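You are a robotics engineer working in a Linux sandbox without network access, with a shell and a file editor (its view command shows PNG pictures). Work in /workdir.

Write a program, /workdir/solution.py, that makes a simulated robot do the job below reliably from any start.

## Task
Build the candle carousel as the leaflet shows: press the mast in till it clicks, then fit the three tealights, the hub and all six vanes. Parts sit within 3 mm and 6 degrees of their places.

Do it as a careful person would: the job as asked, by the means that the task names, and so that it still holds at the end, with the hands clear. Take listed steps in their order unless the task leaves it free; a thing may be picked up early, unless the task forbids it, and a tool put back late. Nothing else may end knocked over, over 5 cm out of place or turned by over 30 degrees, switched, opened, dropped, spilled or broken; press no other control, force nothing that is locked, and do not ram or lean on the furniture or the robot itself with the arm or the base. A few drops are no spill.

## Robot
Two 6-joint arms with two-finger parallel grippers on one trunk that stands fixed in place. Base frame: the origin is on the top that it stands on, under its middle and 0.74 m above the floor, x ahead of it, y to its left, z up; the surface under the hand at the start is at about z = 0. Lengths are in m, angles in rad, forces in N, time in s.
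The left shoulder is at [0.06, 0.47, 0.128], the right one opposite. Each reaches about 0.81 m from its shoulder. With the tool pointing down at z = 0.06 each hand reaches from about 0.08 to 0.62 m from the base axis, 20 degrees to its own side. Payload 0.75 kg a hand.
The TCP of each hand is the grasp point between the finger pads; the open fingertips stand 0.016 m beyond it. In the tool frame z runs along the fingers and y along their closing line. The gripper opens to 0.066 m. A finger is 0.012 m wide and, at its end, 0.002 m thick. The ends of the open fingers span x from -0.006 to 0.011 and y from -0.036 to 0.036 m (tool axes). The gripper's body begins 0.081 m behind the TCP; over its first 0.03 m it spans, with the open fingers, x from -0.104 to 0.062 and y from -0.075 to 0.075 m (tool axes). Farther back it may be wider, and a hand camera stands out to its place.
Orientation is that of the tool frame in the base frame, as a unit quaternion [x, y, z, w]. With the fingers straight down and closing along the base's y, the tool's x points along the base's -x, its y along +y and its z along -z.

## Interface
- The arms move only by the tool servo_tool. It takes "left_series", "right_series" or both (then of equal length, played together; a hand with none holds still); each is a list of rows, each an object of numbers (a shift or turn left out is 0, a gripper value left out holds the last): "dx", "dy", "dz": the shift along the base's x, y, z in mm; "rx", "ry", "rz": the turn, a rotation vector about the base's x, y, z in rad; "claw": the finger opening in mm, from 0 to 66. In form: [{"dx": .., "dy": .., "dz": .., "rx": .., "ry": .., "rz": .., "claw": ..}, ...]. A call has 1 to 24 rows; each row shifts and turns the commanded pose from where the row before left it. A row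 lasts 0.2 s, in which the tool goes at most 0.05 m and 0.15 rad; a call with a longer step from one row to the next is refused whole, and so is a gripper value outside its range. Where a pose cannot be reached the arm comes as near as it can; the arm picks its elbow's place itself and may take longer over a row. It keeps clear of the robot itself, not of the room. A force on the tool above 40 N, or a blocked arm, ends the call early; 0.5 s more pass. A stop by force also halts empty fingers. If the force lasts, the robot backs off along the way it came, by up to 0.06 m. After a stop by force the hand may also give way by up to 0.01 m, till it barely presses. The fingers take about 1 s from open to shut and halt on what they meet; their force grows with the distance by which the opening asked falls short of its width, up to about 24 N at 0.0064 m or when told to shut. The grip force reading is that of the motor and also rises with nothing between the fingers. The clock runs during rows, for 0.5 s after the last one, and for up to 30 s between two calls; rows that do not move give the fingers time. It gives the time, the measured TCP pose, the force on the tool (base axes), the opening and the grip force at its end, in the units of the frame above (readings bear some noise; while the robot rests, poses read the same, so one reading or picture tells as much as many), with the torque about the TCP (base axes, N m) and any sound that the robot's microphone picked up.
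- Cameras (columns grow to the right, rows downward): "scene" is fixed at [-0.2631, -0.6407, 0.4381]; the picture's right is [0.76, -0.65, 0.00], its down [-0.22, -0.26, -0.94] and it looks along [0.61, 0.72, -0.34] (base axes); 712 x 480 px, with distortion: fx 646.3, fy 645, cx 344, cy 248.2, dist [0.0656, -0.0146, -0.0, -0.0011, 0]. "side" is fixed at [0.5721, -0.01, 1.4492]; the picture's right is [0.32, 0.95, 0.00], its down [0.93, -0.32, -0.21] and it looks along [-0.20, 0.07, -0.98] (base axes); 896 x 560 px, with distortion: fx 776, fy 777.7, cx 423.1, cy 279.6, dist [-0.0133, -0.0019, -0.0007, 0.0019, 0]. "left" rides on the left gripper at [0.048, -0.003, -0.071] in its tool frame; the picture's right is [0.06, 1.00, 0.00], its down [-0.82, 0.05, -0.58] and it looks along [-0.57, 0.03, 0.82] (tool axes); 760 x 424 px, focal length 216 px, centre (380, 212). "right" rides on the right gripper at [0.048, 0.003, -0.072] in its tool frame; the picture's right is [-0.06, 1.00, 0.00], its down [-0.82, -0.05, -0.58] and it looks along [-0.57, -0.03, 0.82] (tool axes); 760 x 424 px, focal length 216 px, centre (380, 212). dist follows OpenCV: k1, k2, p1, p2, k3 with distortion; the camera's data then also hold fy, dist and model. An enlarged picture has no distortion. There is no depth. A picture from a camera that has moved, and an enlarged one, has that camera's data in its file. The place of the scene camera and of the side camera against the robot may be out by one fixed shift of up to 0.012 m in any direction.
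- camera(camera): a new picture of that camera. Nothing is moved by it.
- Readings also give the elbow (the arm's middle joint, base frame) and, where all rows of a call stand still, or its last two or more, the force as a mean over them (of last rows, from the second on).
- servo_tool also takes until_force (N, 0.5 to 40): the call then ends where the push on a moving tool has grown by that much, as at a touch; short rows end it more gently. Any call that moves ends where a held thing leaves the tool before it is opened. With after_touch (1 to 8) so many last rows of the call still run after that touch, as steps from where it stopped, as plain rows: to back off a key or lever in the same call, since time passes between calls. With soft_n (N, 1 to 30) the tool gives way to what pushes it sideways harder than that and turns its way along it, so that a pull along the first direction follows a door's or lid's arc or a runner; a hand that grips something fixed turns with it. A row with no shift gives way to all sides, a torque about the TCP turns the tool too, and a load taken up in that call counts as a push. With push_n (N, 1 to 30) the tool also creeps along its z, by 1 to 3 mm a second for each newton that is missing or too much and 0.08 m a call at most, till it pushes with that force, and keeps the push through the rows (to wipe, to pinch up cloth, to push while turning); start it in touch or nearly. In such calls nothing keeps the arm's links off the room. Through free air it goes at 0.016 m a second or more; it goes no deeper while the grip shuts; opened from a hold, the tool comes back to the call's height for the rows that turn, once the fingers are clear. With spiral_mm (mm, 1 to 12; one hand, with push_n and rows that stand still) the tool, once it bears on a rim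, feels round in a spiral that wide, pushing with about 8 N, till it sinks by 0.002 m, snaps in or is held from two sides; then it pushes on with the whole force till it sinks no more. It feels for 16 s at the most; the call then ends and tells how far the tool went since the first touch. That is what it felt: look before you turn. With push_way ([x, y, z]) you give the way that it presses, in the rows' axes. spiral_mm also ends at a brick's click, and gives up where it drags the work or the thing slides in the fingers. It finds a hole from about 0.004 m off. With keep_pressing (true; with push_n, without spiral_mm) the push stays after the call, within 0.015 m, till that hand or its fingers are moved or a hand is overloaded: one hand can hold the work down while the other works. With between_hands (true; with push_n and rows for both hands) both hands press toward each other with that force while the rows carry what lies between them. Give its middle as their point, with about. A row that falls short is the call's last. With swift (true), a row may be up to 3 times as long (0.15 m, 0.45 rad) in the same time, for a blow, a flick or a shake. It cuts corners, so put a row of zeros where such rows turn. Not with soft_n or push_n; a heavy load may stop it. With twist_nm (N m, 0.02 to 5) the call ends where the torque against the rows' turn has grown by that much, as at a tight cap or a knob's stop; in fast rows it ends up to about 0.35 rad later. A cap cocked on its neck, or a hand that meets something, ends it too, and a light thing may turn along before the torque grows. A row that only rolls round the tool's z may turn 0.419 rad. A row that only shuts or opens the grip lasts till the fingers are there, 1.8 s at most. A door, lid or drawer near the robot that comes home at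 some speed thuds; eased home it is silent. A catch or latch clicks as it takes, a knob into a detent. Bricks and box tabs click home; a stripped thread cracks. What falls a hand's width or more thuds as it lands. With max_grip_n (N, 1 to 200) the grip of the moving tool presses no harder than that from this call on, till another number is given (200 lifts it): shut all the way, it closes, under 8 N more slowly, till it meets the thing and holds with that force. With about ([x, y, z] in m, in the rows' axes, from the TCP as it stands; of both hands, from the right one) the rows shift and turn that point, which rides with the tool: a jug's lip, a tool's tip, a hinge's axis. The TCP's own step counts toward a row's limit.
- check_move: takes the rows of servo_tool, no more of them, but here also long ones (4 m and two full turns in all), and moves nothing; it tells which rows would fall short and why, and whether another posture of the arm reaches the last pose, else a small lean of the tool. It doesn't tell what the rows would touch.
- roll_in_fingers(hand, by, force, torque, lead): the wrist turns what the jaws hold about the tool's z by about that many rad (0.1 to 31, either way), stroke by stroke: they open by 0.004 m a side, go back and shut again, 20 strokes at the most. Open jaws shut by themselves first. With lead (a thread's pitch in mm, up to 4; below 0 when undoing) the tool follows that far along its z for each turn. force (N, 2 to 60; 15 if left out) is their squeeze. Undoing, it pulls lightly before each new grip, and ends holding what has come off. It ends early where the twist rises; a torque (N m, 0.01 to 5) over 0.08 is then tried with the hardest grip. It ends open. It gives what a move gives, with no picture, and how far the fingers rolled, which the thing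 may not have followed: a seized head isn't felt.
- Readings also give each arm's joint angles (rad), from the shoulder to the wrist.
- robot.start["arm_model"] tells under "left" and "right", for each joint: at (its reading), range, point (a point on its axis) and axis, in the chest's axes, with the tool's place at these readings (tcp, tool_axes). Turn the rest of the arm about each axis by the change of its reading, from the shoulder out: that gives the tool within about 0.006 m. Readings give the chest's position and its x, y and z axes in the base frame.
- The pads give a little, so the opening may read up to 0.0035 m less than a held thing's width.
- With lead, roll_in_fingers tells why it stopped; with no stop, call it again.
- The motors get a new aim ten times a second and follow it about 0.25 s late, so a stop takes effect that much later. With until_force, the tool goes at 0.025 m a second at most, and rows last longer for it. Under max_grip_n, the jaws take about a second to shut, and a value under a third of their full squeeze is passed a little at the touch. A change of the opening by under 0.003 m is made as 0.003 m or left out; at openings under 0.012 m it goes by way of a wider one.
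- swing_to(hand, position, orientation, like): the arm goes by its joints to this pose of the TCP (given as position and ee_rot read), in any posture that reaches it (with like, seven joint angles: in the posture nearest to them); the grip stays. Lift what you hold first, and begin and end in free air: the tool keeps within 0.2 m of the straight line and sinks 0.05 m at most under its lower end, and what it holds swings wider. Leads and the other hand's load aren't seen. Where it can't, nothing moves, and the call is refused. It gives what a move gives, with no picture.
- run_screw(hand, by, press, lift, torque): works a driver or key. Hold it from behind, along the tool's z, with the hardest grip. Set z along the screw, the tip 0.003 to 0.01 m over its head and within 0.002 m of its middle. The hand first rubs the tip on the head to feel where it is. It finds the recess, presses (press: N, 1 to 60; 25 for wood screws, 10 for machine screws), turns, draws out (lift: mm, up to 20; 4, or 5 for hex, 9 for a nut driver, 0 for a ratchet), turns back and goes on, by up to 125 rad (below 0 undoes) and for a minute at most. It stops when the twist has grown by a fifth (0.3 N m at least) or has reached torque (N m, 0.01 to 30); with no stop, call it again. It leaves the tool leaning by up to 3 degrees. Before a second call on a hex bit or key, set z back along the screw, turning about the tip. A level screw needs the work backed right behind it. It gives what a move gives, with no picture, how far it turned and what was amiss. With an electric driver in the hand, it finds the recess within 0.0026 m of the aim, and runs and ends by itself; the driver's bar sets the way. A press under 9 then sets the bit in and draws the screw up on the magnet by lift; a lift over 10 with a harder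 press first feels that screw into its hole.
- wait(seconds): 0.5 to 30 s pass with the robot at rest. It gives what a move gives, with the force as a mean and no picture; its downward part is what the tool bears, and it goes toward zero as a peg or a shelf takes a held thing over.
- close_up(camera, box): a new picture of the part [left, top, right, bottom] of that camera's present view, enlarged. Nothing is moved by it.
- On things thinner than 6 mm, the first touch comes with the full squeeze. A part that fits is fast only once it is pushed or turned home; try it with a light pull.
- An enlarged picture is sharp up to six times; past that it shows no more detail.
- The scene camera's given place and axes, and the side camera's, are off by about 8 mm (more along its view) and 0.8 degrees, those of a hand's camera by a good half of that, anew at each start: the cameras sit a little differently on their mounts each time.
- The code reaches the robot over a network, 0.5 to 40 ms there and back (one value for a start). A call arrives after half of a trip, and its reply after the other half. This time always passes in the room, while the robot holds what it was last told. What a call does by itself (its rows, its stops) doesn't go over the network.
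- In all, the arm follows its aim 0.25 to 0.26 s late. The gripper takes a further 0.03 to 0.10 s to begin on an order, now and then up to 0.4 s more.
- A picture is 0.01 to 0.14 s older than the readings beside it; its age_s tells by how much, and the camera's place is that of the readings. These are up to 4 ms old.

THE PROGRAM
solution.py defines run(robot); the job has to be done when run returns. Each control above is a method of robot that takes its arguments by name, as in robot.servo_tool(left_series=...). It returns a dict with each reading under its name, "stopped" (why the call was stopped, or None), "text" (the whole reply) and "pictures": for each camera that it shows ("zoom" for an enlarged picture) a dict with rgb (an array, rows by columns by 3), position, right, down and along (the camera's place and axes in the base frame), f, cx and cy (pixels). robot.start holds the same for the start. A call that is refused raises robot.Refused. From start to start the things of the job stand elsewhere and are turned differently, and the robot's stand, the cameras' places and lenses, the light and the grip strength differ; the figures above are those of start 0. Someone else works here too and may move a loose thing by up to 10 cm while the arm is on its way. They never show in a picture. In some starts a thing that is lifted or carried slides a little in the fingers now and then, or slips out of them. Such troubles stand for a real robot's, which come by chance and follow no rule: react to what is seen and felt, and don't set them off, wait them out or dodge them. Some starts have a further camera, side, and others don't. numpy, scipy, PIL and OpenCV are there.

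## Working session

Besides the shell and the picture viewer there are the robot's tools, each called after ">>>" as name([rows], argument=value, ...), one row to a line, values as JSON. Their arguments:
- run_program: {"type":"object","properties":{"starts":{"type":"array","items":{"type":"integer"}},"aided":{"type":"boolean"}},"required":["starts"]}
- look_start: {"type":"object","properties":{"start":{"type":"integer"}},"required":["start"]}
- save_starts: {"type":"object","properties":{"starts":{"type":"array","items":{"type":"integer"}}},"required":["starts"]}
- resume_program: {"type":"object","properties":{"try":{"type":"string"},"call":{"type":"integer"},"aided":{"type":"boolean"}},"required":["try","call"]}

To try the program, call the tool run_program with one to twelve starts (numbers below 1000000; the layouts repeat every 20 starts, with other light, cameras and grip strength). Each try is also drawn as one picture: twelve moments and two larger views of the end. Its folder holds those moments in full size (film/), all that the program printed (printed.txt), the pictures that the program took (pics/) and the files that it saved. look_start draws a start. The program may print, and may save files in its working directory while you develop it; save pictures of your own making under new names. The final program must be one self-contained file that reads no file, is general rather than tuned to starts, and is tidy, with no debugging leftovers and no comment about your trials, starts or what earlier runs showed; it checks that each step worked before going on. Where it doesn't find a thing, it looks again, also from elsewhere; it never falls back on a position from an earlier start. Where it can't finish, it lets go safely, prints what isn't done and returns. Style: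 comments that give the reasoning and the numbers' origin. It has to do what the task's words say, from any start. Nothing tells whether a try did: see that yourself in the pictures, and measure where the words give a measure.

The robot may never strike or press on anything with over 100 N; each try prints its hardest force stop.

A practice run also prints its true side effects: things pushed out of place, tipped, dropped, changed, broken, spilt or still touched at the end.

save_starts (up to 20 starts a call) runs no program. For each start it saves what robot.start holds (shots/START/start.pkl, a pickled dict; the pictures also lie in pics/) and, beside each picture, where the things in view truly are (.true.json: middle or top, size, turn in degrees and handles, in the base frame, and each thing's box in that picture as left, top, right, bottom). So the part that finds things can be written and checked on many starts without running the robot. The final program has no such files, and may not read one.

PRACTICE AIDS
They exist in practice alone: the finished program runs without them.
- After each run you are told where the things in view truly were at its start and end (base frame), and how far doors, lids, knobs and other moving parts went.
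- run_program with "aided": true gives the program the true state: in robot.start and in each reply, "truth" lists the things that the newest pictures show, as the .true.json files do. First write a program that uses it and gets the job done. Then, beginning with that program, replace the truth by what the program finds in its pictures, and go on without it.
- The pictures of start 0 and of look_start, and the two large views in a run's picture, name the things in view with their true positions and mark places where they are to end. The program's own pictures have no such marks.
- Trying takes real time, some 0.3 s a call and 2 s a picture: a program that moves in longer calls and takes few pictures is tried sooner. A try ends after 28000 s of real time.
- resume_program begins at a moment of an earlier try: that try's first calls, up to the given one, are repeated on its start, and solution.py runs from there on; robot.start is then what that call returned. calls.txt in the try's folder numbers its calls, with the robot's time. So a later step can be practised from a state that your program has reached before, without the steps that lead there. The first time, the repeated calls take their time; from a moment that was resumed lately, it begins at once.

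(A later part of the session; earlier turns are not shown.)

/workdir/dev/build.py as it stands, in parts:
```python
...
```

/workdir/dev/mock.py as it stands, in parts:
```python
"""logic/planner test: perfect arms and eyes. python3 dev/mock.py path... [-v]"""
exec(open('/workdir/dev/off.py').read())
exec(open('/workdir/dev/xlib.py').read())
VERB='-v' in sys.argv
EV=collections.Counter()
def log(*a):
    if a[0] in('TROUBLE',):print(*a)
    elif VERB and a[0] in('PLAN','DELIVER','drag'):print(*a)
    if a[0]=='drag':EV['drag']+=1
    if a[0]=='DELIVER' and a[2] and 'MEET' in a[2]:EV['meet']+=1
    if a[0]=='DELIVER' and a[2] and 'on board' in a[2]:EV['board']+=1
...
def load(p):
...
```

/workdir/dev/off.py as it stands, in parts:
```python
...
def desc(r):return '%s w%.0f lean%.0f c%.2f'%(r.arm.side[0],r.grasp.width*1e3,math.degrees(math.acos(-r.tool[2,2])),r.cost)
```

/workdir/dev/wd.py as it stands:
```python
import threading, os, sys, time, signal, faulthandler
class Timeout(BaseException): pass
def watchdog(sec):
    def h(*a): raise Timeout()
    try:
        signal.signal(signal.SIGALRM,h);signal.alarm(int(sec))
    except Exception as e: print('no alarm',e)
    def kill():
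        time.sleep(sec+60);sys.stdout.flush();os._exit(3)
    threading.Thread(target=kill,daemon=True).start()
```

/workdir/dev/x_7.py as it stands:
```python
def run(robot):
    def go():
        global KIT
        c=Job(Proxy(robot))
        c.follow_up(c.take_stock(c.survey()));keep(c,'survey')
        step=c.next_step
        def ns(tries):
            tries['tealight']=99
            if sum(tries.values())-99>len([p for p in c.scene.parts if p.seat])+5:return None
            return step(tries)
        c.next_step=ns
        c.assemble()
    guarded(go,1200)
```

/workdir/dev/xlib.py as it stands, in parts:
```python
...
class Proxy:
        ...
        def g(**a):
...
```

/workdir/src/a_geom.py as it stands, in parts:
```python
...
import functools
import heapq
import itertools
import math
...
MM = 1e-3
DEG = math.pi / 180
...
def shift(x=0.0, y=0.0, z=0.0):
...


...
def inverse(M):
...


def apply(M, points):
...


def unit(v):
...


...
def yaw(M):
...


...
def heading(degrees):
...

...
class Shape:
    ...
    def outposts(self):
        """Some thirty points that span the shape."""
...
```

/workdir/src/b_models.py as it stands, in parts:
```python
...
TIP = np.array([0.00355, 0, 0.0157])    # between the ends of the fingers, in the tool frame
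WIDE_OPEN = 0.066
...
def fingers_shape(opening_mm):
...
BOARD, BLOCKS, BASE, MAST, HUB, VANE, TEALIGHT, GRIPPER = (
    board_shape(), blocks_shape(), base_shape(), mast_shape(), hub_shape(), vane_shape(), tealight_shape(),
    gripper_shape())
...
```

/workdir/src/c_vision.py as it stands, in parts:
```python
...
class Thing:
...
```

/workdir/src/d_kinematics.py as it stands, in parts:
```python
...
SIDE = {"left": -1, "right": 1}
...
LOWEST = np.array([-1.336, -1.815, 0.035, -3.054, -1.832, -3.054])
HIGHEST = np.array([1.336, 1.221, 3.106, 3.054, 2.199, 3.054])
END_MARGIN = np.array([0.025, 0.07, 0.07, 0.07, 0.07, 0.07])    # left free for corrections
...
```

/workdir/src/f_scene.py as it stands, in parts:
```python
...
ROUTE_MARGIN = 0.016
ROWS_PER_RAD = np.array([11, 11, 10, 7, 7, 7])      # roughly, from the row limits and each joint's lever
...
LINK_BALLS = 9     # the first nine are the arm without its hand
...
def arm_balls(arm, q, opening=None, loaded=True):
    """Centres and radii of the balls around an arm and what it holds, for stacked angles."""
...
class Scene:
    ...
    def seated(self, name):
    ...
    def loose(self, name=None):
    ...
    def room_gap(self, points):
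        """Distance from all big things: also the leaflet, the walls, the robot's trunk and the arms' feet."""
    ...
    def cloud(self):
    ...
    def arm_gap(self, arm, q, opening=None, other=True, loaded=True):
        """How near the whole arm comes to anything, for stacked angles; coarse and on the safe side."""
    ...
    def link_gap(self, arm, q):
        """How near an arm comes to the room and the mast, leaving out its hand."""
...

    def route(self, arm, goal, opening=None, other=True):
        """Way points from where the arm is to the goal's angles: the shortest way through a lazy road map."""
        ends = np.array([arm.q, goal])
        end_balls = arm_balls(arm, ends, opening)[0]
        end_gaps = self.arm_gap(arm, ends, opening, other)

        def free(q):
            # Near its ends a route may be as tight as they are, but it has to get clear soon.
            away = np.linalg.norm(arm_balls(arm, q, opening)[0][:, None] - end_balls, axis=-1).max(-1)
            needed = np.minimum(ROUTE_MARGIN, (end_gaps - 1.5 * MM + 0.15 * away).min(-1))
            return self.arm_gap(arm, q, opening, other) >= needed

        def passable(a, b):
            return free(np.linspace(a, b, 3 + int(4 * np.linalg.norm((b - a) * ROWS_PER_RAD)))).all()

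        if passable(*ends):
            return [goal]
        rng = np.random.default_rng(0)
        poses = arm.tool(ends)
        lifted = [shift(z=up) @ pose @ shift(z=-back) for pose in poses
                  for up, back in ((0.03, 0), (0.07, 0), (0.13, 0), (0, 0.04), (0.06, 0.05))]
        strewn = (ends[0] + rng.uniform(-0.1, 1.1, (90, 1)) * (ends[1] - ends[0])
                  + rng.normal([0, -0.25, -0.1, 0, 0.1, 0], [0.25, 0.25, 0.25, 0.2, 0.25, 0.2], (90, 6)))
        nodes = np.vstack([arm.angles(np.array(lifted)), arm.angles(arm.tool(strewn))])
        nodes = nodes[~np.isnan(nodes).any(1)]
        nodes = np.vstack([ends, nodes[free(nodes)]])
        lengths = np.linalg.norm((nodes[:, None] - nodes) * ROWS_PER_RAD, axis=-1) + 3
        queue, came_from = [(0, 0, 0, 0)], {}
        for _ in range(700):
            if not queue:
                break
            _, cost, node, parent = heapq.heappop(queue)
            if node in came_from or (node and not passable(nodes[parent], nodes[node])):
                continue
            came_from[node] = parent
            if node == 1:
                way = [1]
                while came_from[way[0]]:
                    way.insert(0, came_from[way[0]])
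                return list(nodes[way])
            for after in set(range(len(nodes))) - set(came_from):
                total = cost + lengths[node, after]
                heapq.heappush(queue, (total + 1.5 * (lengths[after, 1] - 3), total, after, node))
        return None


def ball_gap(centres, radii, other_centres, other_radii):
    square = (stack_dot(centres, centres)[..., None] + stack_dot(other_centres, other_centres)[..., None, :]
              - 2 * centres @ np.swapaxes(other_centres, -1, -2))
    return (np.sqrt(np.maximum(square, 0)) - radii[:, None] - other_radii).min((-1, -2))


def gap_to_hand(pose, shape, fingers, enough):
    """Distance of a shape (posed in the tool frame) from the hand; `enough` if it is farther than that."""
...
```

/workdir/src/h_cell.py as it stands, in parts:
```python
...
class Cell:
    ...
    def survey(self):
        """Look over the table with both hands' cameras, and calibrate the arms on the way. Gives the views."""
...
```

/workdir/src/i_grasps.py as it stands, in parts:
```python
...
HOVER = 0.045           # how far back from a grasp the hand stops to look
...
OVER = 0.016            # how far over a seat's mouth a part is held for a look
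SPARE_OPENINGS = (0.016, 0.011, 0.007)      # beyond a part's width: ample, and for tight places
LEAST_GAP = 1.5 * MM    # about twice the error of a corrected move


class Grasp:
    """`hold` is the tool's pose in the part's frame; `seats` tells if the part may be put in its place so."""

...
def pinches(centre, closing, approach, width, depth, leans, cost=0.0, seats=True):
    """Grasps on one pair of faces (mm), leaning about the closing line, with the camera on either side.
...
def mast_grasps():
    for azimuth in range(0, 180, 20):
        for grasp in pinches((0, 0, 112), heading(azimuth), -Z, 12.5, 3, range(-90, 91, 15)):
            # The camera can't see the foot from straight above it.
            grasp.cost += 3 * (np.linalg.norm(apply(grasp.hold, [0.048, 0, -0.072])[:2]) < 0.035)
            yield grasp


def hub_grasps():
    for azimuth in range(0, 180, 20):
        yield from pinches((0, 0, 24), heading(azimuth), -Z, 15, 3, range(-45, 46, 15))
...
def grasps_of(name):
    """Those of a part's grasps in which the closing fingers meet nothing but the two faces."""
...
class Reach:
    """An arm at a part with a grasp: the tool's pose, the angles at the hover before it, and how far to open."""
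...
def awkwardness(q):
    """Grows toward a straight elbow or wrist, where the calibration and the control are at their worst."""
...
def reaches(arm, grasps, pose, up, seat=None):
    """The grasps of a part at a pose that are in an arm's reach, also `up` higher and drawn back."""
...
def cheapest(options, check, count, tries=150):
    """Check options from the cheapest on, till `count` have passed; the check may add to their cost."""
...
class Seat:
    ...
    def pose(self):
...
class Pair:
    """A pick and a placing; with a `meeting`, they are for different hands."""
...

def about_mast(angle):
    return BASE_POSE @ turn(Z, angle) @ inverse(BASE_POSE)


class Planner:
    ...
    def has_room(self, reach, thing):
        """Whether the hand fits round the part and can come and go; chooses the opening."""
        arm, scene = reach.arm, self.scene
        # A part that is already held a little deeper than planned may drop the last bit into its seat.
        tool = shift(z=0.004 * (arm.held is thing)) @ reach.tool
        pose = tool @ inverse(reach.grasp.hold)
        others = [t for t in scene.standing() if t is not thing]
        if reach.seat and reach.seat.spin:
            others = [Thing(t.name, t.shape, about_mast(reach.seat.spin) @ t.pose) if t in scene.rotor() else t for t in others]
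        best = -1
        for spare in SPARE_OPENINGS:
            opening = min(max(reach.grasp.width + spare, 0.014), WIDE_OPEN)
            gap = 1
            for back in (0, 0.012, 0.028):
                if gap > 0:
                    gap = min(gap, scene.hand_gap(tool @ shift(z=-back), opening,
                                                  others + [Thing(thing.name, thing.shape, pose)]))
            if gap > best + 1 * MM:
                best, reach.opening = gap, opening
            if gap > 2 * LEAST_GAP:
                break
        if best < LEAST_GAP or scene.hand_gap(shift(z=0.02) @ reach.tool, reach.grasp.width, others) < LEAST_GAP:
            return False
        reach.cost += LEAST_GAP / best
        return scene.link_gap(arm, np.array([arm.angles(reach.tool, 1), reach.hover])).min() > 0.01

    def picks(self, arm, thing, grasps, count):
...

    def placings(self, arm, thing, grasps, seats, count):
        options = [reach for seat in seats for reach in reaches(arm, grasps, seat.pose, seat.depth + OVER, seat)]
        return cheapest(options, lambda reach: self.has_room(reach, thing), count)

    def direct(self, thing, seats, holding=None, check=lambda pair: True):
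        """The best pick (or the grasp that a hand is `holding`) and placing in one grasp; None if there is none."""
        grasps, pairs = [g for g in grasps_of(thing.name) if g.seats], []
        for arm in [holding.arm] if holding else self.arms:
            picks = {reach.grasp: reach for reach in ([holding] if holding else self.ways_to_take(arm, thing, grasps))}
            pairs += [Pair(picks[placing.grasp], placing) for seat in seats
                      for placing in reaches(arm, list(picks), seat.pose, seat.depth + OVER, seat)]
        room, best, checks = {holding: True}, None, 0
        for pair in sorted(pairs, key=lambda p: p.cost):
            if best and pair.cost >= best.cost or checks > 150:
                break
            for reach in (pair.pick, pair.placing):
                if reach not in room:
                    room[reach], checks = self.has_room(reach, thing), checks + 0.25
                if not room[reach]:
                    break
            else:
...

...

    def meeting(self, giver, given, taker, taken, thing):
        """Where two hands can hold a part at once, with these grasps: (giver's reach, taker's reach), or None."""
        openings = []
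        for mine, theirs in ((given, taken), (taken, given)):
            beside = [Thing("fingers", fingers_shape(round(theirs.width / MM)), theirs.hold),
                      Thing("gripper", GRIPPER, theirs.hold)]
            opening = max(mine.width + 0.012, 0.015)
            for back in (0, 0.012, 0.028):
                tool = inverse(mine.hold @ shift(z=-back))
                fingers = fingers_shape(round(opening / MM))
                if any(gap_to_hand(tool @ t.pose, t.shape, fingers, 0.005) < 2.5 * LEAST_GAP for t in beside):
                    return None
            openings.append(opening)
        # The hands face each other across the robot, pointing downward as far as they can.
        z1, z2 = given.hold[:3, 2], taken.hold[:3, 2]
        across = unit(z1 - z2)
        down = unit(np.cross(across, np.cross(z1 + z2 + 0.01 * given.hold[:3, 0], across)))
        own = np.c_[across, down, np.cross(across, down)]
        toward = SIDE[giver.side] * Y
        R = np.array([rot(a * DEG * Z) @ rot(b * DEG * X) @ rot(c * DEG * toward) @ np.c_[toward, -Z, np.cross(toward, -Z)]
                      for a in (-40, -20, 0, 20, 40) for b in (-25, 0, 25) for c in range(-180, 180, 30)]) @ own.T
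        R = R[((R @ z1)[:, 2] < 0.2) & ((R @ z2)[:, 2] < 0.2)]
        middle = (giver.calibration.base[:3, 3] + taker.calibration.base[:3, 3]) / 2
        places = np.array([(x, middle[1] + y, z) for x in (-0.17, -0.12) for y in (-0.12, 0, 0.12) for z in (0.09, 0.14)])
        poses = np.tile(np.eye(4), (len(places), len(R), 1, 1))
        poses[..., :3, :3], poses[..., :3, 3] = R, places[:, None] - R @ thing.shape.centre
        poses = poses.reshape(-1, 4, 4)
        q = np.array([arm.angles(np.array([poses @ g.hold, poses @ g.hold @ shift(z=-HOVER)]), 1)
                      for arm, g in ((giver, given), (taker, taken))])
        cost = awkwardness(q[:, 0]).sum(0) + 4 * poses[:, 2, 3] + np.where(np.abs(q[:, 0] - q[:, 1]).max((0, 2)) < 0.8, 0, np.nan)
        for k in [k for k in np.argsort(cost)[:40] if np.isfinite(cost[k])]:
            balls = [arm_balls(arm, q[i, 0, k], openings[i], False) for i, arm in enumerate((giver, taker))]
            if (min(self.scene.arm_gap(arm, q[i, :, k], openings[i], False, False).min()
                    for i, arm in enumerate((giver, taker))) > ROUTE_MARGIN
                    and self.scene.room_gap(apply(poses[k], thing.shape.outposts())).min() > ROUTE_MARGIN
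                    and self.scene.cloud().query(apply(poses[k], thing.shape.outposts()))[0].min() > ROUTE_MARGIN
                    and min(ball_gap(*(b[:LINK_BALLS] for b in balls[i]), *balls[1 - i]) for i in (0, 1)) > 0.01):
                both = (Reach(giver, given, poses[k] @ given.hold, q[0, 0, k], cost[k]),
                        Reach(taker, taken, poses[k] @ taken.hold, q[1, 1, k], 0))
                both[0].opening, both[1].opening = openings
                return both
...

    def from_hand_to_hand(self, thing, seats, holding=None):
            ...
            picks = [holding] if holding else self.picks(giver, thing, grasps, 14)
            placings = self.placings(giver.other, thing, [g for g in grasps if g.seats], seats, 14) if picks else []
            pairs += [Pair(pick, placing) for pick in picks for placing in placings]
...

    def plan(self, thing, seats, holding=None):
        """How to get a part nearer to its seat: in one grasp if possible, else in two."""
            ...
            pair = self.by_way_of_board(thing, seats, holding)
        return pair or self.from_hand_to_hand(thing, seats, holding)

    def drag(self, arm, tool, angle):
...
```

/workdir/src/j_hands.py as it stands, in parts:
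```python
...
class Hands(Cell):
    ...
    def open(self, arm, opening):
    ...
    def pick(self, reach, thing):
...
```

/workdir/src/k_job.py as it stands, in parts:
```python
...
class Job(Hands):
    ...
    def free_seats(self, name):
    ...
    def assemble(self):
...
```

```bash
cd /workdir; python3 - <<'E'
s=open('dev/mock.py').read()
s=s.replace("    if a[0] in('TROUBLE',):print(*a)\n","    if a[0]=='TROUBLE':\n        EV['trouble']+=1;print('  T:',[l.split(', in ')[-1] for l in a[1].split('\\n') if ', in ' in l],a[1].strip().split('\\n')[-1])\n        if EV['trouble']>=MAXT:raise KeyError('troubles')\n")
s=s.replace("VERB=","MAXT=2\nVERB=")
open('dev/mock.py','w').write(s)
s=open('src/i_grasps.py').read()
a=s.index("    def placings(");b=s.index("    def direct(")
s=s[:a]+'''    def placings(self, arm, thing, grasps, seats):
        """For each grasp that can, its best way to a seat."""
        options = [reach for seat in seats for reach in reaches(arm, grasps, seat.pose, seat.depth + OVER, seat)]
        return [best for grasp in grasps for best in
                cheapest([o for o in options if o.grasp is grasp], lambda reach: self.has_room(reach, thing), 1, 3)]

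'''+s[b:]
s=s.replace("[g for g in grasps if g.seats], seats, 14) if picks","[g for g in grasps if g.seats], seats) if picks")
open('src/i_grasps.py','w').write(s)
E
cat > dev/t45.py <<'E'
__name__='x';exec(open('/workdir/dev/mock.py').read())
MAXT=1
c=load(sys.argv[1])
for a in c.arms:a.command=a.read_angles;a.reply={a.side+'_contact_force':0}
try:c.assemble()
except KeyError as e:pass
P=c.planner;print(len(c.scene.seated('vane')))
def gd(g):return 'w%.0f tip%s z%s x%s'%(g.width*1e3,np.round(apply(g.hold,TIP)/MM),np.round(g.hold[:3,2],1),np.round(g.hold[:3,0],1))
if c.scene.loose('vane'):
  seats=c.free_seats('vane');print([(round(yaw(s.pose)/DEG),round(s.spin/DEG)) for s in seats]);G_=grasps_of('vane');t=c.scene.loose('vane')[0]
  for a in c.arms:
    print(a.side,'placings',[(gd(r.grasp),round(r.cost,2)) for r in P.placings(a,t,[g for g in G_ if g.seats],seats)])
  for t in c.scene.loose('vane'):
    print('vane',t.middle/MM,t.pose[2,:3])
    for a in c.arms:
        for r in P.picks(a,t,G_,14):print('   ',desc(r),gd(r.grasp))
E
timeout 500 python3 dev/t45.py runs/014_start34/survey.pkl
```

```text
  T: ['assemble', 'fetch', 'choose'] x.Trouble: no vane can be taken
3
[(-156, 0), (-36, 0), (24, 0), (89, 65), (114, -90), (139, -65), (-121, 34), (-96, 59)]
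left placings [('w9 tip[1. 0. 5.] z[-0.3  0.  -1. ] x[-1.   0.   0.3]', np.float64(1.7)), ('w9 tip[1. 0. 5.] z[-0.3  0.  -1. ] x[ 1.   0.  -0.3]', np.float64(1.78)), ('w9 tip[1. 0. 5.] z[-0.5  0.  -0.9] x[-0.9  0.   0.5]', np.float64(1.86)), ('w9 tip[1. 0. 5.] z[-0.5  0.  -0.9] x[ 0.9  0.  -0.5]', np.float64(1.91)), ('w9 tip[-0.  0.  6.] z[-0.7  0.  -0.7] x[ 0.7  0.  -0.7]', np.float64(2.19)), ('w9 tip[6. 0. 5.] z[-0.3  0.  -1. ] x[-1.   0.   0.3]', np.float64(1.58)), ('w9 tip[6. 0. 5.] z[-0.3  0.  -1. ] x[ 1.   0.  -0.3]', np.float64(1.63)), ('w9 tip[6. 0. 5.] z[-0.5  0.  -0.9] x[-0.9  0.   0.5]', np.float64(1.62)), ('w9 tip[6. 0. 5.] z[-0.5  0.  -0.9] x[ 0.9  0.  -0.5]', np.float64(1.62)), ('w9 tip[5. 0. 6.] z[-0.7  0.  -0.7] x[ 0.7  0.  -0.7]', np.float64(1.86)), ('w9 tip[14.  0.  5.] z[ 0.5  0.  -0.9] x[-0.9  0.  -0.5]', np.float64(1.15)), ('w9 tip[14.  0.  5.] z[ 0.5  0.  -0.9] x[ 0.9 -0.   0.5]', np.float64(1.32)), ('w9 tip[11.  0.  5.] z[-0.3  0.  -1. ] x[-1.   0.   0.3]', np.float64(1.57)), ('w9 tip[11.  0.  5.] z[-0.3  0.  -1. ] x[ 1.   0.  -0.3]', np.float64(1.57)), ('w9 tip[10.  0.  5.] z[-0.5  0.  -0.9] x[ 0.9  0.  -0.5]', np.float64(1.64))]
right placings [('w9 tip[2. 0. 5.] z[ 0.  0. -1.] x[-1.  0.  0.]', np.float64(0.76)), ('w9 tip[2. 0. 5.] z[ 0.  0. -1.] x[ 1. -0.  0.]', np.float64(1.0)), ('w9 tip[1. 0. 5.] z[-0.3  0.  -1. ] x[-1.   0.   0.3]', np.float64(0.66)), ('w9 tip[1. 0. 5.] z[-0.3  0.  -1. ] x[ 1.   0.  -0.3]', np.float64(0.73)), ('w9 tip[1. 0. 5.] z[-0.5  0.  -0.9] x[-0.9  0.   0.5]', np.float64(0.85)), ('w9 tip[1. 0. 5.] z[-0.5  0.  -0.9] x[ 0.9  0.  -0.5]', np.float64(0.99)), ('w9 tip[-0.  0.  6.] z[-0.7  0.  -0.7] x[ 0.7  0.  -0.7]', np.float64(1.22)), ('w9 tip[8. 0. 5.] z[ 0.3  0.  -1. ] x[-1.   0.  -0.3]', np.float64(0.72)), ('w9 tip[8. 0.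 5.] z[ 0.3  0.  -1. ] x[ 1.  -0.   0.3]', np.float64(1.09)), ('w9 tip[7. 0. 5.] z[ 0.  0. -1.] x[-1.  0.  0.]', np.float64(0.62)), ('w9 tip[7. 0. 5.] z[ 0.  0. -1.] x[ 1. -0.  0.]', np.float64(0.74)), ('w9 tip[6. 0. 5.] z[-0.3  0.  -1. ] x[-1.   0.   0.3]', np.float64(0.55)), ('w9 tip[6. 0. 5.] z[-0.3  0.  -1. ] x[ 1.   0.  -0.3]', np.float64(0.58)), ('w9 tip[6. 0. 5.] z[-0.5  0.  -0.9] x[-0.9  0.   0.5]', np.float64(0.65)), ('w9 tip[6. 0. 5.] z[-0.5  0.  -0.9] x[ 0.9  0.  -0.5]', np.float64(0.65)), ('w9 tip[5. 0. 6.] z[-0.7  0.  -0.7] x[ 0.7  0.  -0.7]', np.float64(0.88)), ('w9 tip[14.  0.  5.] z[ 0.5  0.  -0.9] x[-0.9  0.  -0.5]', np.float64(1.01)), ('w9 tip[14.  0.  5.] z[ 0.5  0.  -0.9] x[ 0.9 -0.   0.5]', np.float64(1.23)), ('w9 tip[13.  0.  5.] z[ 0.3  0.  -1. ] x[-1.   0.  -0.3]', np.float64(0.67)), ('w9 tip[13.  0.  5.] z[ 0.3  0.  -1. ] x[ 1.  -0.   0.3]', np.float64(0.73)), ('w9 tip[12.  0.  5.] z[ 0.  0. -1.] x[-1.  0.  0.]', np.float64(0.56)), ('w9 tip[12.  0.  5.] z[ 0.  0. -1.] x[ 1. -0.  0.]', np.float64(0.57)), ('w9 tip[11.  0.  5.] z[-0.3  0.  -1. ] x[-1.   0.   0.3]', np.float64(0.55)), ('w9 tip[11.  0.  5.] z[-0.3  0.  -1. ] x[ 1.   0.  -0.3]', np.float64(0.53)), ('w9 tip[10.  0.  5.] z[-0.5  0.  -0.9] x[ 0.9  0.  -0.5]', np.float64(0.67))]
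vane [ -63.1  -366.65   14.09] [ 0.01 -0.87  0.5 ]
    r w16 lean5 c1.39 w16 tip[14.  2.  5.] z[ 0.   0.8 -0.6] x[-1.  0.  0.]
    r w16 lean5 c1.39 w16 tip[14.  2.  5.] z[ 0.   0.8 -0.6] x[ 1. -0.  0.]
vane [  57.29 -345.57   18.93] [ 0.1  -0.97  0.21]
    r w2 lean44 c0.50 w2 tip[61. -6.  7.] z[0.  0.9 0.5] x[ 1. -0. -0.]
    r w2 lean44 c0.50 w2 tip[61. -6.  7.] z[0.  0.9 0.5] x[-1.  0.  0.]
    r w2 lean44 c0.59 w2 tip[60. -6.  7.] z[-0.3  0.8  0.5] x[1.  0.2 0.1]
    r w2 lean44 c0.59 w2 tip[60. -6.  7.] z[-0.3  0.8  0.5] x[-1.  -0.2 -0.1]
    r w2 lean44 c0.65 w2 tip[75. -3.  9.] z[-0.2  0.8  0.5] x[1.  0.1 0.1]
    r w2 lean44 c0.65 w2 tip[75. -3.  9.] z[-0.2  0.8  0.5] x[-1.  -0.1 -0.1]
    r w2 lean46 c0.71 w2 tip[74. -3.  9.] z[-0.4  0.8  0.5] x[0.9 0.4 0.2]
    r w2 lean48 c0.85 w2 tip[61. -6.  7.] z[0.3 0.8 0.5] x[-1.   0.2  0.1]
    r w2 lean48 c0.85 w2 tip[61. -6.  7.] z[0.3 0.8 0.5] x[ 1.  -0.2 -0.1]
    r w13 lean14 c0.90 w13 tip[14.  1.  7.] z[0. 1. 0.] x[1. 0. 0.]
    r w13 lean14 c0.90 w13 tip[14.  1.  7.] z[0. 1. 0.] x[-1.  0.  0.]
    r w2 lean55 c0.98 w2 tip[61. -6.  7.] z[0.5 0.7 0.5] x[-0.9  0.4  0.3]
    r w13 lean15 c1.05 w13 tip[13.  1.  7.] z[-0.3  1.   0. ] x[ 1.   0.3 -0. ]
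    r w13 lean15 c1.05 w13 tip[13.  1.  7.] z[-0.3  1.   0. ] x[-1.  -0.3  0. ]
vane [-164.02 -236.08    9.43] [ 0.12 -0.98  0.17]
    r w2 lean41 c0.69 w2 tip[60. -6.  7.] z[-0.3  0.8  0.5] x[1.  0.2 0.1]
    r w2 lean41 c0.69 w2 tip[60. -6.  7.] z[-0.3  0.8  0.5] x[-1.  -0.2 -0.1]
    r w2 lean42 c0.71 w2 tip[61. -6.  7.] z[0.  0.9 0.5] x[ 1. -0. -0.]
    r w2 lean42 c0.71 w2 tip[61. -6.  7.] z[0.  0.9 0.5] x[-1.  0.  0.]
    r w2 lean41 c0.81 w2 tip[75. -3.  9.] z[-0.2  0.8  0.5] x[1.  0.1 0.1]
    r w2 lean41 c0.81 w2 tip[75. -3.  9.] z[-0.2  0.8  0.5] x[-1.  -0.1 -0.1]
    r w2 lean43 c0.90 w2 tip[74. -3.  9.] z[-0.4  0.8  0.5] x[0.9 0.4 0.2]
    r w2 lean43 c0.90 w2 tip[74. -3.  9.] z[-0.4  0.8  0.5] x[-0.9 -0.4 -0.2]
    r w13 lean12 c0.93 w13 tip[14.  1.  7.] z[0. 1. 0.] x[-1.  0.  0.]
    r w2 lean45 c0.93 w2 tip[60. -6.  7.] z[-0.5  0.7  0.5] x[0.9 0.4 0.3]
    r w2 lean45 c0.93 w2 tip[60. -6.  7.] z[-0.5  0.7  0.5] x[-0.9 -0.4 -0.3]
    r w2 lean46 c0.94 w2 tip[61. -6.  7.] z[0.3 0.8 0.5] x[-1.   0.2  0.1]
    r w13 lean12 c0.95 w13 tip[13.  1.  7.] z[-0.3  1.   0. ] x[-1.  -0.3  0. ]
    r w13 lean25 c1.25 w13 tip[13.  1.  7.] z[-0.5  0.9  0. ] x[ 0.9  0.5 -0. ]
```

```bash
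cd /workdir; cat > dev/t46.py <<'E'
exec(open('/workdir/dev/t45.py').read().split("if c.scene.loose('vane'):")[0])
seats=c.free_seats('vane');G_=grasps_of('vane');t=c.scene.loose('vane')[1]
print(c.left.calibration.base[:3,3],c.right.calibration.base[:3,3])
def clear(given,taken):
    g=1
    for mine, theirs in ((given, taken), (taken, given)):
        beside = [Thing("fingers", fingers_shape(round(theirs.width / MM)), theirs.hold),Thing("gripper", GRIPPER, theirs.hold)]
        opening = max(mine.width + 0.012, 0.015)
        for back in (0, 0.012, 0.028):
            tool = inverse(mine.hold @ shift(z=-back));fingers = fingers_shape(round(opening / MM))
            g=min([g]+[gap_to_hand(tool @ t.pose, t.shape, fingers, 0.02) for t in beside])
    return g
pl=P.placings(c.left,t,[g for g in G_ if g.seats],seats)
for t in c.scene.loose('vane')[:2]:
  for r in P.picks(c.right,t,G_,14):
    print(gd(r.grasp).ljust(66),' '.join('%3.0f%s'%(clear(r.grasp,p.grasp)/MM,'*' if P.meeting(c.right,r.grasp,c.left,p.grasp,t) else ' ') for p in pl))
E
timeout 500 python3 dev/t46.py runs/014_start34/survey.pkl
```

```text
  T: ['assemble', 'fetch', 'choose'] x.Trouble: no vane can be taken
3
[-0.25  0.54  0.13] [-0.26 -0.4   0.13]
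w16 tip[14.  2.  5.] z[ 0.   0.8 -0.6] x[-1.  0.  0.]              -18  -18  -18  -18  -18  -18  -18  -18  -18  -18  -18  -10  -18  -18  -18 
w16 tip[14.  2.  5.] z[ 0.   0.8 -0.6] x[ 1. -0.  0.]              -18  -18  -18  -18  -10  -18  -18  -17  -18   -8  -18  -18  -18  -18  -18 
w2 tip[61. -6.  7.] z[0.  0.9 0.5] x[ 1. -0. -0.]                   20   20   16   20   13   20   20   14   19   11   20   20   19   20   16 
w2 tip[61. -6.  7.] z[0.  0.9 0.5] x[-1.  0.  0.]                   20   20   17   20   14   20   20   14   19   12   20   20   19   20   17 
w2 tip[60. -6.  7.] z[-0.3  0.8  0.5] x[1.  0.2 0.1]                20   20   18   20   14   20   20   16   20   13   20   20   20   20   18 
w2 tip[60. -6.  7.] z[-0.3  0.8  0.5] x[-1.  -0.2 -0.1]             20   20   17   20   14   20   20   15   20   12   20   20   19   20   17 
w2 tip[75. -3.  9.] z[-0.2  0.8  0.5] x[1.  0.1 0.1]                20   20   20   20   18   20   20   20   20   17   20   20   20   20   20 
w2 tip[75. -3.  9.] z[-0.2  0.8  0.5] x[-1.  -0.1 -0.1]             20   20   20   20   17   20   20   20   20   17   20   20   20   20   20 
w2 tip[74. -3.  9.] z[-0.4  0.8  0.5] x[0.9 0.4 0.2]                20   20   20   20   15   20   20   20   20   17   20   20   20   20   20 
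w2 tip[61. -6.  7.] z[0.3 0.8 0.5] x[-1.   0.2  0.1]                20   20   14   20   12   20   20   12   17   10   20   20   17   20   15 
w2 tip[61. -6.  7.] z[0.3 0.8 0.5] x[ 1.  -0.2 -0.1]                20   20   14   18   10   19   20   12   16    9   20   20   16   18   13 
w13 tip[14.  1.  7.] z[0. 1. 0.] x[1. 0. 0.]                        -3   -3   -5   -4   -5   -4   -3   -4   -4   -5   -3   -3   -4   -4   -4 
w13 tip[14.  1.  7.] z[0. 1. 0.] x[-1.  0.  0.]                     -4   -4   -4   -4   -5   -4   -3   -5   -4   -5   -3   -3   -4   -3   -4 
w2 tip[61. -6.  7.] z[0.5 0.7 0.5] x[-0.9  0.4  0.3]                19   20   11   16    8   16   18   10   14    7   19   19   14   15   12 
w13 tip[13.  1.  7.] z[-0.3  1.   0. ] x[ 1.   0.3 -0. ]            -4   -4   -4   -4   -6   -4   -3   -5   -4   -6   -3   -3   -4   -4   -4 
w13 tip[13.  1.  7.] z[-0.3  1.   0. ] x[-1.  -0.3  0. ]            -4   -3   -5   -4   -5   -4   -3   -5   -5   -6   -3   -3   -4   -4   -4 
```

```bash
cd /workdir; python3 - <<'E'
s=open('src/i_grasps.py').read()
a=s.index("    def meeting(");b=s.index("    def plan(")
s=s[:a]+'''    def meeting(self, giver, given, taker, taken, thing):
        """Where two hands can hold a part at once, with these grasps: (giver's reach, taker's reach), or None."""
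        scene = self.scene
        # The hands face each other across the robot, and neither points upward.
        z1, z2 = given.hold[:3, 2], taken.hold[:3, 2]
        across = unit(z1 - z2)
        down = unit(np.cross(across, np.cross(z1 + z2 + 0.01 * given.hold[:3, 0], across)))
        toward = SIDE[giver.side] * Y
        R = (MEETING_TURNS @ np.c_[toward, -Z, np.cross(toward, -Z)] @ np.c_[across, down, np.cross(across, down)].T)
        R = R[((R @ z1)[:, 2] < 0.2) & ((R @ z2)[:, 2] < 0.2)]
        middle = (giver.calibration.base[1, 3] + taker.calibration.base[1, 3]) / 2
        places = np.array(list(itertools.product((-0.17, -0.11, -0.03), middle + np.arange(-2, 3) * 0.11, (0.08, 0.13, 0.2, 0.27))))
        places = places[np.minimum(scene.cloud().query(places)[0], scene.room_gap(places)) > 0.05]
        poses = np.tile(np.eye(4), (len(places), len(R), 1, 1))
        poses[..., :3, :3], poses[..., :3, 3] = R, places[:, None] - R @ thing.shape.centre
        poses = poses.reshape(-1, 4, 4)
        hands = (giver, given), (taker, taken)
        # Low is better: what slips from there stays near.
        cost = 4 * poses[:, 2, 3] + sum(awkwardness(arm.angles(poses @ grasp.hold, 1)) for arm, grasp in hands)
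        order = np.argsort(cost)[:min(600, np.isfinite(cost).sum())]
        for batch in np.split(order, range(40, len(order), 40)):
            q = np.array([arm.angles(np.array([poses[batch] @ g.hold, poses[batch] @ g.hold @ shift(z=-HOVER)]), 1)
                          for arm, g in hands])
            free = np.abs(q[:, 0] - q[:, 1]).max((0, 2)) < 0.8
            for (arm, grasp), angles in zip(hands, q):
                if free.any():
                    free[free] = scene.arm_gap(arm, angles[:, free], beside(grasp), False, False).min(0) > ROUTE_MARGIN
            for k in np.flatnonzero(free):
                pose, points = poses[batch[k]], apply(poses[batch[k]], thing.shape.outposts())
                balls = [arm_balls(arm, q[i, 0, k], beside(grasp), False) for i, (arm, grasp) in enumerate(hands)]
                if (min(scene.room_gap(points).min(), scene.cloud().query(points)[0].min()) > ROUTE_MARGIN + 4 * MM
                        and min(ball_gap(*(b[:LINK_BALLS] for b in balls[i]), *balls[1 - i]) for i in (0, 1)) > 0.01):
                    both = (Reach(giver, given, pose @ given.hold, q[0, 0, k], cost[batch[k]]),
                            Reach(taker, taken, pose @ taken.hold, q[1, 1, k], 0))
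                    both[0].opening, both[1].opening = beside(given), beside(taken)
                    return both
        return None

    def from_hand_to_hand(self, thing, seats, holding=None, twice=False):
        """A pick for one hand (or the grasp it is `holding`), and a placing for the other, that can meet.

        A vane whose shank the first grasp blocks is passed `twice`: first to a pinch on its petal.
        """
        grasps, pairs = grasps_of(thing.name), []
        for giver in [holding.arm] if holding else self.arms:
            picks = [holding] if holding else self.picks(giver, thing, grasps, 14)
            placings = picks and self.placings(giver if twice else giver.other, thing, [g for g in grasps if g.seats], seats)
            if twice and placings:
                last = min(placings, key=lambda reach: reach.cost)
                placings = [Reach(giver.other, g, None, None, last.cost + g.cost, last.seat)
                            for g in grasps if g.width < 3 * MM and hands_apart(g, last.grasp)]
            pairs += [Pair(pick, placing) for pick in picks for placing in placings]
        pairs = (p for p in sorted(pairs, key=lambda p: p.cost) if hands_apart(p.pick.grasp, p.placing.grasp))
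        best = None
        for count, pair in enumerate(itertools.islice(pairs, 25)):
            if best and (count > 5 or pair.cost + 0.8 > best.cost):
                break
            pair.meeting = self.meeting(pair.pick.arm, pair.pick.grasp, pair.placing.arm, pair.placing.grasp, thing)
            if pair.meeting and (not best or pair.cost < best.cost):
                best = pair
        return best

'''+s[b:]
s=s.replace('''        return pair or self.from_hand_to_hand(thing, seats, holding)
''','''        return (pair or self.from_hand_to_hand(thing, seats, holding)
                or (self.from_hand_to_hand(thing, seats, holding, True) if thing.shape is VANE else None))
''')
s=s.replace('''def about_mast(angle):''','''def beside(grasp):
    """How far to open a hand that is close beside the other."""
    return min(max(grasp.width + 0.013, 0.016), WIDE_OPEN)


@functools.cache
def hands_apart(first, second):
    """Whether either of two hands can come and go while the other holds the same part."""
    for mine, theirs in ((first, second), (second, first)):
        fingers = fingers_shape(round(beside(mine) / MM))
        for back, shape in itertools.product((0, 0.012, 0.028), (fingers_shape(round(theirs.width / MM)), GRIPPER)):
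            if gap_to_hand(inverse(mine.hold @ shift(z=-back)) @ theirs.hold, shape, fingers, 0.005) < 2.5 * LEAST_GAP:
                return False
    return True


def about_mast(angle):''')
s=s.replace('''corrected move

''','''corrected move
MEETING_TURNS = Rotation.from_euler("ZXY", list(itertools.product((-40, -20, 0, 20, 40), (-25, 0, 25), range(0, 360, 30))),
                                    degrees=True).as_matrix()

''',1)
s=s.replace('''            yield grasp


def hub''','''            yield grasp
        yield from pinches((0, 0, 60), heading(azimuth), -Z, 12.5, 3, (-120, -90, -60, 60, 90, 120), 1, False)


def hub''')
open('src/i_grasps.py','w').write(s)
s=open('dev/xlib.py').read()
open('dev/xlib.py','w').write(s)
E
(timeout 550 python3 dev/mock.py runs/014_start{34,21,25,30}/survey.pkl > /tmp/a.txt 2>&1 &  timeout 550 python3 dev/mock.py runs/014_start{35,36,37,38}/survey.pkl > /tmp/b.txt 2>&1; wait); cat /tmp/a.txt /tmp/b.txt | cut -c1-250 | tail -40
```

```text
  File "/workdir/src/k_job.py", line 200, in assemble
    self.deliver(holder or self.fetch(name))
                           ~~~~~~~~~~^^^^^^
  File "/workdir/src/k_job.py", line 113, in fetch
    self.turn_rotor(self.arms, pair.placing.seat.spin)
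    ~~~~~~~~~~~~~~~^^^^^^^^^^^^^^^^^^^^^^^^^^^^^^^^^^^
  File "/workdir/src/j_hands.py", line 276, in turn_rotor
    reach = self.planner.crank(arms, angle)
  File "/workdir/src/i_grasps.py", line 353, in crank
    options += [reach] * (done > min(abs(angle) / 2, 0.3))
               ~~~~~~~~^~~~~~~~~~~~~~~~~~~~~~~~~~~~~~~~~~~
TypeError: can't multiply sequence by non-int of type 'numpy.bool'
  T: ['place', 'travel', 'park'] Trouble: the arms are in each other's way
  T: ['place', 'travel', 'park'] Trouble: the arms are in each other's way
KeyError('troubles')
runs/014_start35/survey.pkl {'mast': 1, 'tealight': 3, 'hub': 1, 'vane': 2} {'rows': 1373.0, 'pics': 56, 'board': 1, 'meet': 3, 'trouble': 2} sim~275 cpu 25
  T: ['deliver', 'hand_over', 'travel'] Trouble: no clear route
  T: ['deliver', 'hand_over', 'travel'] Trouble: no clear route
KeyError('troubles')
runs/014_start36/survey.pkl {'mast': 1, 'tealight': 3, 'hub': 1, 'vane': 0} {'rows': 664.5, 'pics': 30, 'board': 1, 'meet': 2, 'trouble': 2} sim~133 cpu 20
  T: ['fetch', 'pick', 'travel'] Trouble: no clear route
  T: ['fetch', 'pick', 'travel'] Trouble: no clear route
KeyError('troubles')
runs/014_start37/survey.pkl {'mast': 1, 'tealight': 3, 'hub': 1, 'vane': 2} {'rows': 1002.5, 'pics': 49, 'board': 1, 'meet': 1, 'trouble': 2} sim~200 cpu 23
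Traceback (most recent call last):
  File "/workdir/dev/mock.py", line 46, in <module>
    try:c.assemble()
        ~~~~~~~~~~^^
  File "/workdir/src/k_job.py", line 200, in assemble
    self.deliver(holder or self.fetch(name))
                           ~~~~~~~~~~^^^^^^
  File "/workdir/src/k_job.py", line 113, in fetch
    self.turn_rotor(self.arms, pair.placing.seat.spin)
    ~~~~~~~~~~~~~~~^^^^^^^^^^^^^^^^^^^^^^^^^^^^^^^^^^^
  File "/workdir/src/j_hands.py", line 276, in turn_rotor
    reach = self.planner.crank(arms, angle)
  File "/workdir/src/i_grasps.py", line 353, in crank
    options += [reach] * (done > min(abs(angle) / 2, 0.3))
               ~~~~~~~~^~~~~~~~~~~~~~~~~~~~~~~~~~~~~~~~~~~
TypeError: can't multiply sequence by non-int of type 'numpy.bool'
```

```bash
cd /workdir; python3 - <<'E'
s=open('src/i_grasps.py').read()
s=s.replace("                options += [reach] * (done > min(abs(angle) / 2, 0.3))\n","                if done > min(abs(angle) / 2, 0.3):\n                    options.append(reach)\n")
open('src/i_grasps.py','w').write(s)
E
cat > dev/t47.py <<'E'
__name__='x';exec(open('/workdir/dev/mock.py').read())
MAXT=1
for p in sys.argv[1:]:
  c=load(p)
  for a in c.arms:a.command=a.read_angles;a.reply={a.side+'_contact_force':0}
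  R=c.scene.route
  def route(arm,goal,opening=None,other=True):
    w=R(arm,goal,opening,other)
    if w is None:
        ends=np.array([arm.q,goal]);print(p,'FAIL',arm.side,other,'held',bool(arm.held),bool(arm.other.held),'gaps',c.scene.arm_gap(arm,ends,opening,other)/MM,c.scene.arm_gap(arm,ends,opening,False)/MM,'\n',ends,'\n',arm.tool(ends)[:,:3,3]/MM,arm.tool(ends)[:,:3,2],'other',arm.other.pose[:3,3]/MM,arm.other.pose[:3,2])
        print('line',c.scene.arm_gap(arm,np.linspace(*ends,15),opening,other)/MM)
    return w
  c.scene.route=route
  try:c.assemble()
  except KeyError as e:pass
E
timeout 500 python3 dev/t47.py runs/014_start{35,36,37}/survey.pkl
```

```text
runs/014_start35/survey.pkl FAIL right True held False True gaps [17.43 45.  ] [17.43 45.  ] 
 [[ 1.28  0.73  1.1  -0.87  0.47 -1.12]
 [ 0.22 -0.43  1.82 -0.    1.75  0.22]] 
 [[ -51.85  198.21  124.55]
 [ -86.67 -394.44  277.92]] [[ 0.55  0.66 -0.52]
 [-0.   -0.   -1.  ]] other [-48.07 260.6   72.84] [-0.55 -0.65 -0.52]
line [ 17.43 -12.38 -22.6  -10.97  18.14  45.    45.    45.    45.    45.    45.    45.    45.    45.    45.  ]
  T: ['place', 'travel', 'park'] x.Trouble: the arms are in each other's way
runs/014_start36/survey.pkl FAIL left True held True False gaps [15.6  27.09] [15.6  27.09] 
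 [[-0.69  1.05  0.59 -0.86  1.55  0.39]
 [-0.59  0.14  2.46 -1.68  1.22  0.29]] 
 [[  20.01 -113.41   71.36]
 [-175.44   55.05  108.3 ]] [[-0.51 -0.55 -0.66]
 [-0.33 -0.91 -0.25]] other [ -95.21 -500.97  276.7 ] [-0.01  0.   -1.  ]
line [ 15.6    8.03  -1.02 -12.96 -22.43 -24.92 -29.58 -30.66 -25.   -25.55  -2.5   10.26  22.74  26.23  27.09]
runs/014_start36/survey.pkl FAIL left False held True False gaps [15.6  27.09] [15.6  27.09] 
 [[-0.69  1.05  0.59 -0.86  1.55  0.39]
 [-0.59  0.14  2.46 -1.68  1.22  0.29]] 
 [[  20.01 -113.41   71.36]
 [-175.44   55.05  108.3 ]] [[-0.51 -0.55 -0.66]
 [-0.33 -0.91 -0.25]] other [ -95.21 -500.97  276.7 ] [-0.01  0.   -1.  ]
line [ 15.6    8.03  -1.02 -12.96 -22.43 -24.92 -29.58 -30.66 -25.   -25.55  -2.5   10.26  22.74  26.23  27.09]
  T: ['deliver', 'hand_over', 'travel'] x.Trouble: no clear route
runs/014_start37/survey.pkl FAIL right True held False False gaps [34.43  2.56] [34.43  2.56] 
 [[ 1.    0.69  0.52 -0.04  1.93  1.55]
 [ 1.28  0.2   1.93  0.32  0.68  1.49]] 
 [[   8.83  -12.48  228.15]
 [-191.7   -12.47   65.32]] [[ 0.04 -0.02 -1.  ]
 [-0.1   0.38 -0.92]] other [-75.71 292.58 141.73] [-0.71 -0.69  0.15]
line [ 34.43  19.38   9.26   8.83  10.7   12.95  11.23  11.24   4.33  -2.88 -17.06 -33.19 -32.45 -17.61   2.56]
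runs/014_start37/survey.pkl FAIL right False held False False gaps [34.43  2.56] [34.43  2.56] 
 [[ 1.    0.69  0.52 -0.04  1.93  1.55]
 [ 1.28  0.2   1.93  0.32  0.68  1.49]] 
 [[   8.83  -12.48  228.15]
 [-191.7   -12.47   65.32]] [[ 0.04 -0.02 -1.  ]
 [-0.1   0.38 -0.92]] other [-75.71 292.58 141.73] [-0.71 -0.69  0.15]
line [ 34.43  19.38   9.26   8.83  10.7   12.95  11.23  11.24   4.33  -2.88 -17.06 -33.19 -32.45 -17.61   2.56]
  T: ['fetch', 'pick', 'travel'] x.Trouble: no clear route
```

```bash
cd /workdir; python3 - <<'E'
s=open('src/f_scene.py').read()
a=s.index("    def route(");b=s.index("def ball_gap(")
s=s[:a]+'''    def route(self, arm, goal, opening=None, other=True):
        """Way points from where the arm is to the goal's angles; None if no way is found."""
        ends = np.array([arm.q, goal])
        end_balls = arm_balls(arm, ends, opening)[0]
        end_gaps = self.arm_gap(arm, ends, opening, other)

        def advance(a, b):
            """The last free angles on the straight way from a to b; b itself if all are free."""
            q = np.linspace(a, b, 3 + int(4 * np.linalg.norm((b - a) * ROWS_PER_RAD)))
            # Near its ends a route may be as tight as they are, but it has to get clear soon.
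            away = np.linalg.norm(arm_balls(arm, q, opening)[0][:, None] - end_balls, axis=-1).max(-1)
            needed = np.minimum(ROUTE_MARGIN, (end_gaps - 1.5 * MM + 0.15 * away).min(-1))
            count = np.cumprod(self.arm_gap(arm, q, opening, other) >= needed).sum()
            return b if count == len(q) else q[max(count - 3, 0)]

        if advance(ends[0], goal) is goal:
            return [goal]
        # The obvious detours, up or back from either end, are tried first.
        detours = arm.angles(np.array([shift(z=up) @ pose @ shift(z=-back) for pose in arm.tool(ends) for up, back in
                                       ((0.03, 0), (0.07, 0), (0.13, 0), (0.2, 0), (0, 0.04), (0.06, 0.05), (0, 0.09))]))
        detours = detours[~np.isnan(detours).any(1)]
        rng, ways = np.random.default_rng(0), []
        for attempt in range(4):
            way = grow_trees(ends, rng.permutation(detours), advance, rng, 150 if ways else 500)
            if way:
                ways.append(straightened(straightened(way[::-1], advance)[::-1], advance))
        return min(ways, key=lambda way: sum(3 + np.linalg.norm(np.diff(way, axis=0) * ROWS_PER_RAD, axis=1)))[1:] if ways else None


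def grow_trees(ends, detours, advance, rng, rounds):
    """A way between two sets of angles, by two random trees that grow toward each other (RRT-Connect)."""
    trees = [[[end]] for end in ends]       # each node is kept as the whole way to it

    def grow(tree, target):
        way = tree[np.argmin(np.linalg.norm((np.array([way[-1] for way in tree]) - target) * ROWS_PER_RAD, axis=1))]
        tree.append(way + [advance(way[-1], target)])
        return tree[-1]

    for count in range(rounds):
        tree, other = trees[count % 2], trees[1 - count % 2]
        if count // 2 < len(detours):
            target = detours[count // 2]
        else:
            around = tree[rng.integers(len(tree))][-1] if count % 4 < 2 else ends[0] + rng.random() * (ends[1] - ends[0])
            target = around + rng.uniform(0.3, 1.6) * rng.normal([0, -0.15, -0.05, 0, 0, 0], [0.25, 0.25, 0.25, 0.2, 0.3, 0.2])
            target = np.clip(target, np.maximum(LOWEST + 2 * END_MARGIN, [-9, -9, 0.5, -9, 0.3, -9]), HIGHEST - 2 * END_MARGIN)
        way = grow(tree, target)
        rest = grow(other, way[-1])
        if rest[-1] is way[-1]:
            return (way + rest[-2::-1])[::1 - 2 * (count % 2)]
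    return None


def straightened(way, advance):
    """A way with its corners cut: from each point on to the farthest one that can be reached straight."""
    points = [a + share * (b - a) for a, b in zip(way, way[1:]) for share in (0, 0.25, 0.5, 0.75)] + [way[-1]]
    kept = [0]
    while kept[-1] < len(points) - 1:
        kept.append(next(k for k in range(len(points) - 1, kept[-1], -1)
                         if k == kept[-1] + 1 or advance(points[kept[-1]], points[k]) is points[k]))
    return [points[k] for k in kept]


'''+s[b:]
open('src/f_scene.py','w').write(s)
s=open('src/a_geom.py').read().replace("import heapq\n","");open('src/a_geom.py','w').write(s)
s=open('src/i_grasps.py').read()
s=s.replace('''        reach.cost += LEAST_GAP / best
        return scene.link_gap(arm, np.array([arm.angles(reach.tool, 1), reach.hover])).min() > 0.01
''','''        link_gap = scene.link_gap(arm, np.array([arm.angles(reach.tool, 1), reach.hover])).min()
        reach.cost += LEAST_GAP / best + max(0.05 - link_gap, 0) / 0.05
        return link_gap > 0.012
''')
open('src/i_grasps.py','w').write(s)
E
cat > dev/mk.sh <<'E'
#!/bin/bash
# run the mock on two CPUs
A=();B=();i=0;for p in "$@";do if ((i++%2));then A+=($p);else B+=($p);fi;done
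timeout 560 python3 dev/mock.py ${A[@]} > /tmp/a.txt 2>&1 &
timeout 560 python3 dev/mock.py ${B[@]} > /tmp/b.txt 2>&1; wait; cat /tmp/a.txt /tmp/b.txt | cut -c1-220 | tail -50
E
chmod +x dev/mk.sh; dev/mk.sh runs/014_start*/survey.pkl
```

```text
KeyError('search')
runs/014_start25/survey.pkl {'mast': 1, 'tealight': 3, 'hub': 1, 'vane': 5} {'rows': 2071.0, 'pics': 94, 'board': 2, 'meet': 7} sim~414 cpu 75
runs/014_start34/survey.pkl {'mast': 1, 'tealight': 3, 'hub': 1, 'vane': 6} {'rows': 2084.5, 'pics': 105, 'board': 1, 'meet': 6, 'drag': 1} sim~417 cpu 55
runs/014_start36/survey.pkl {'mast': 1, 'tealight': 3, 'hub': 1, 'vane': 6} {'rows': 1929.0, 'pics': 111, 'board': 1, 'meet': 6, 'drag': 2} sim~386 cpu 57
runs/014_start38/survey.pkl {'mast': 1, 'tealight': 3, 'hub': 1, 'vane': 6} {'rows': 2341.5, 'pics': 103, 'board': 1, 'meet': 8} sim~468 cpu 81
runs/014_start21/survey.pkl {'mast': 1, 'tealight': 3, 'hub': 1, 'vane': 6} {'rows': 1951.0, 'pics': 104, 'meet': 4, 'drag': 2} sim~390 cpu 59
runs/014_start30/survey.pkl {'mast': 1, 'tealight': 3, 'hub': 1, 'vane': 6} {'rows': 1848.0, 'pics': 97, 'board': 1, 'meet': 5} sim~370 cpu 67
runs/014_start35/survey.pkl {'mast': 1, 'tealight': 3, 'hub': 1, 'vane': 6} {'rows': 2394.0, 'pics': 107, 'board': 1, 'meet': 10} sim~479 cpu 92
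runs/014_start37/survey.pkl {'mast': 1, 'tealight': 3, 'hub': 1, 'vane': 6} {'rows': 1733.5, 'pics': 93, 'board': 1, 'meet': 3} sim~347 cpu 40
```

```bash
cd /workdir
python3 dev/build.py dev/x_7.py
```

```text
built 2629 lines
```

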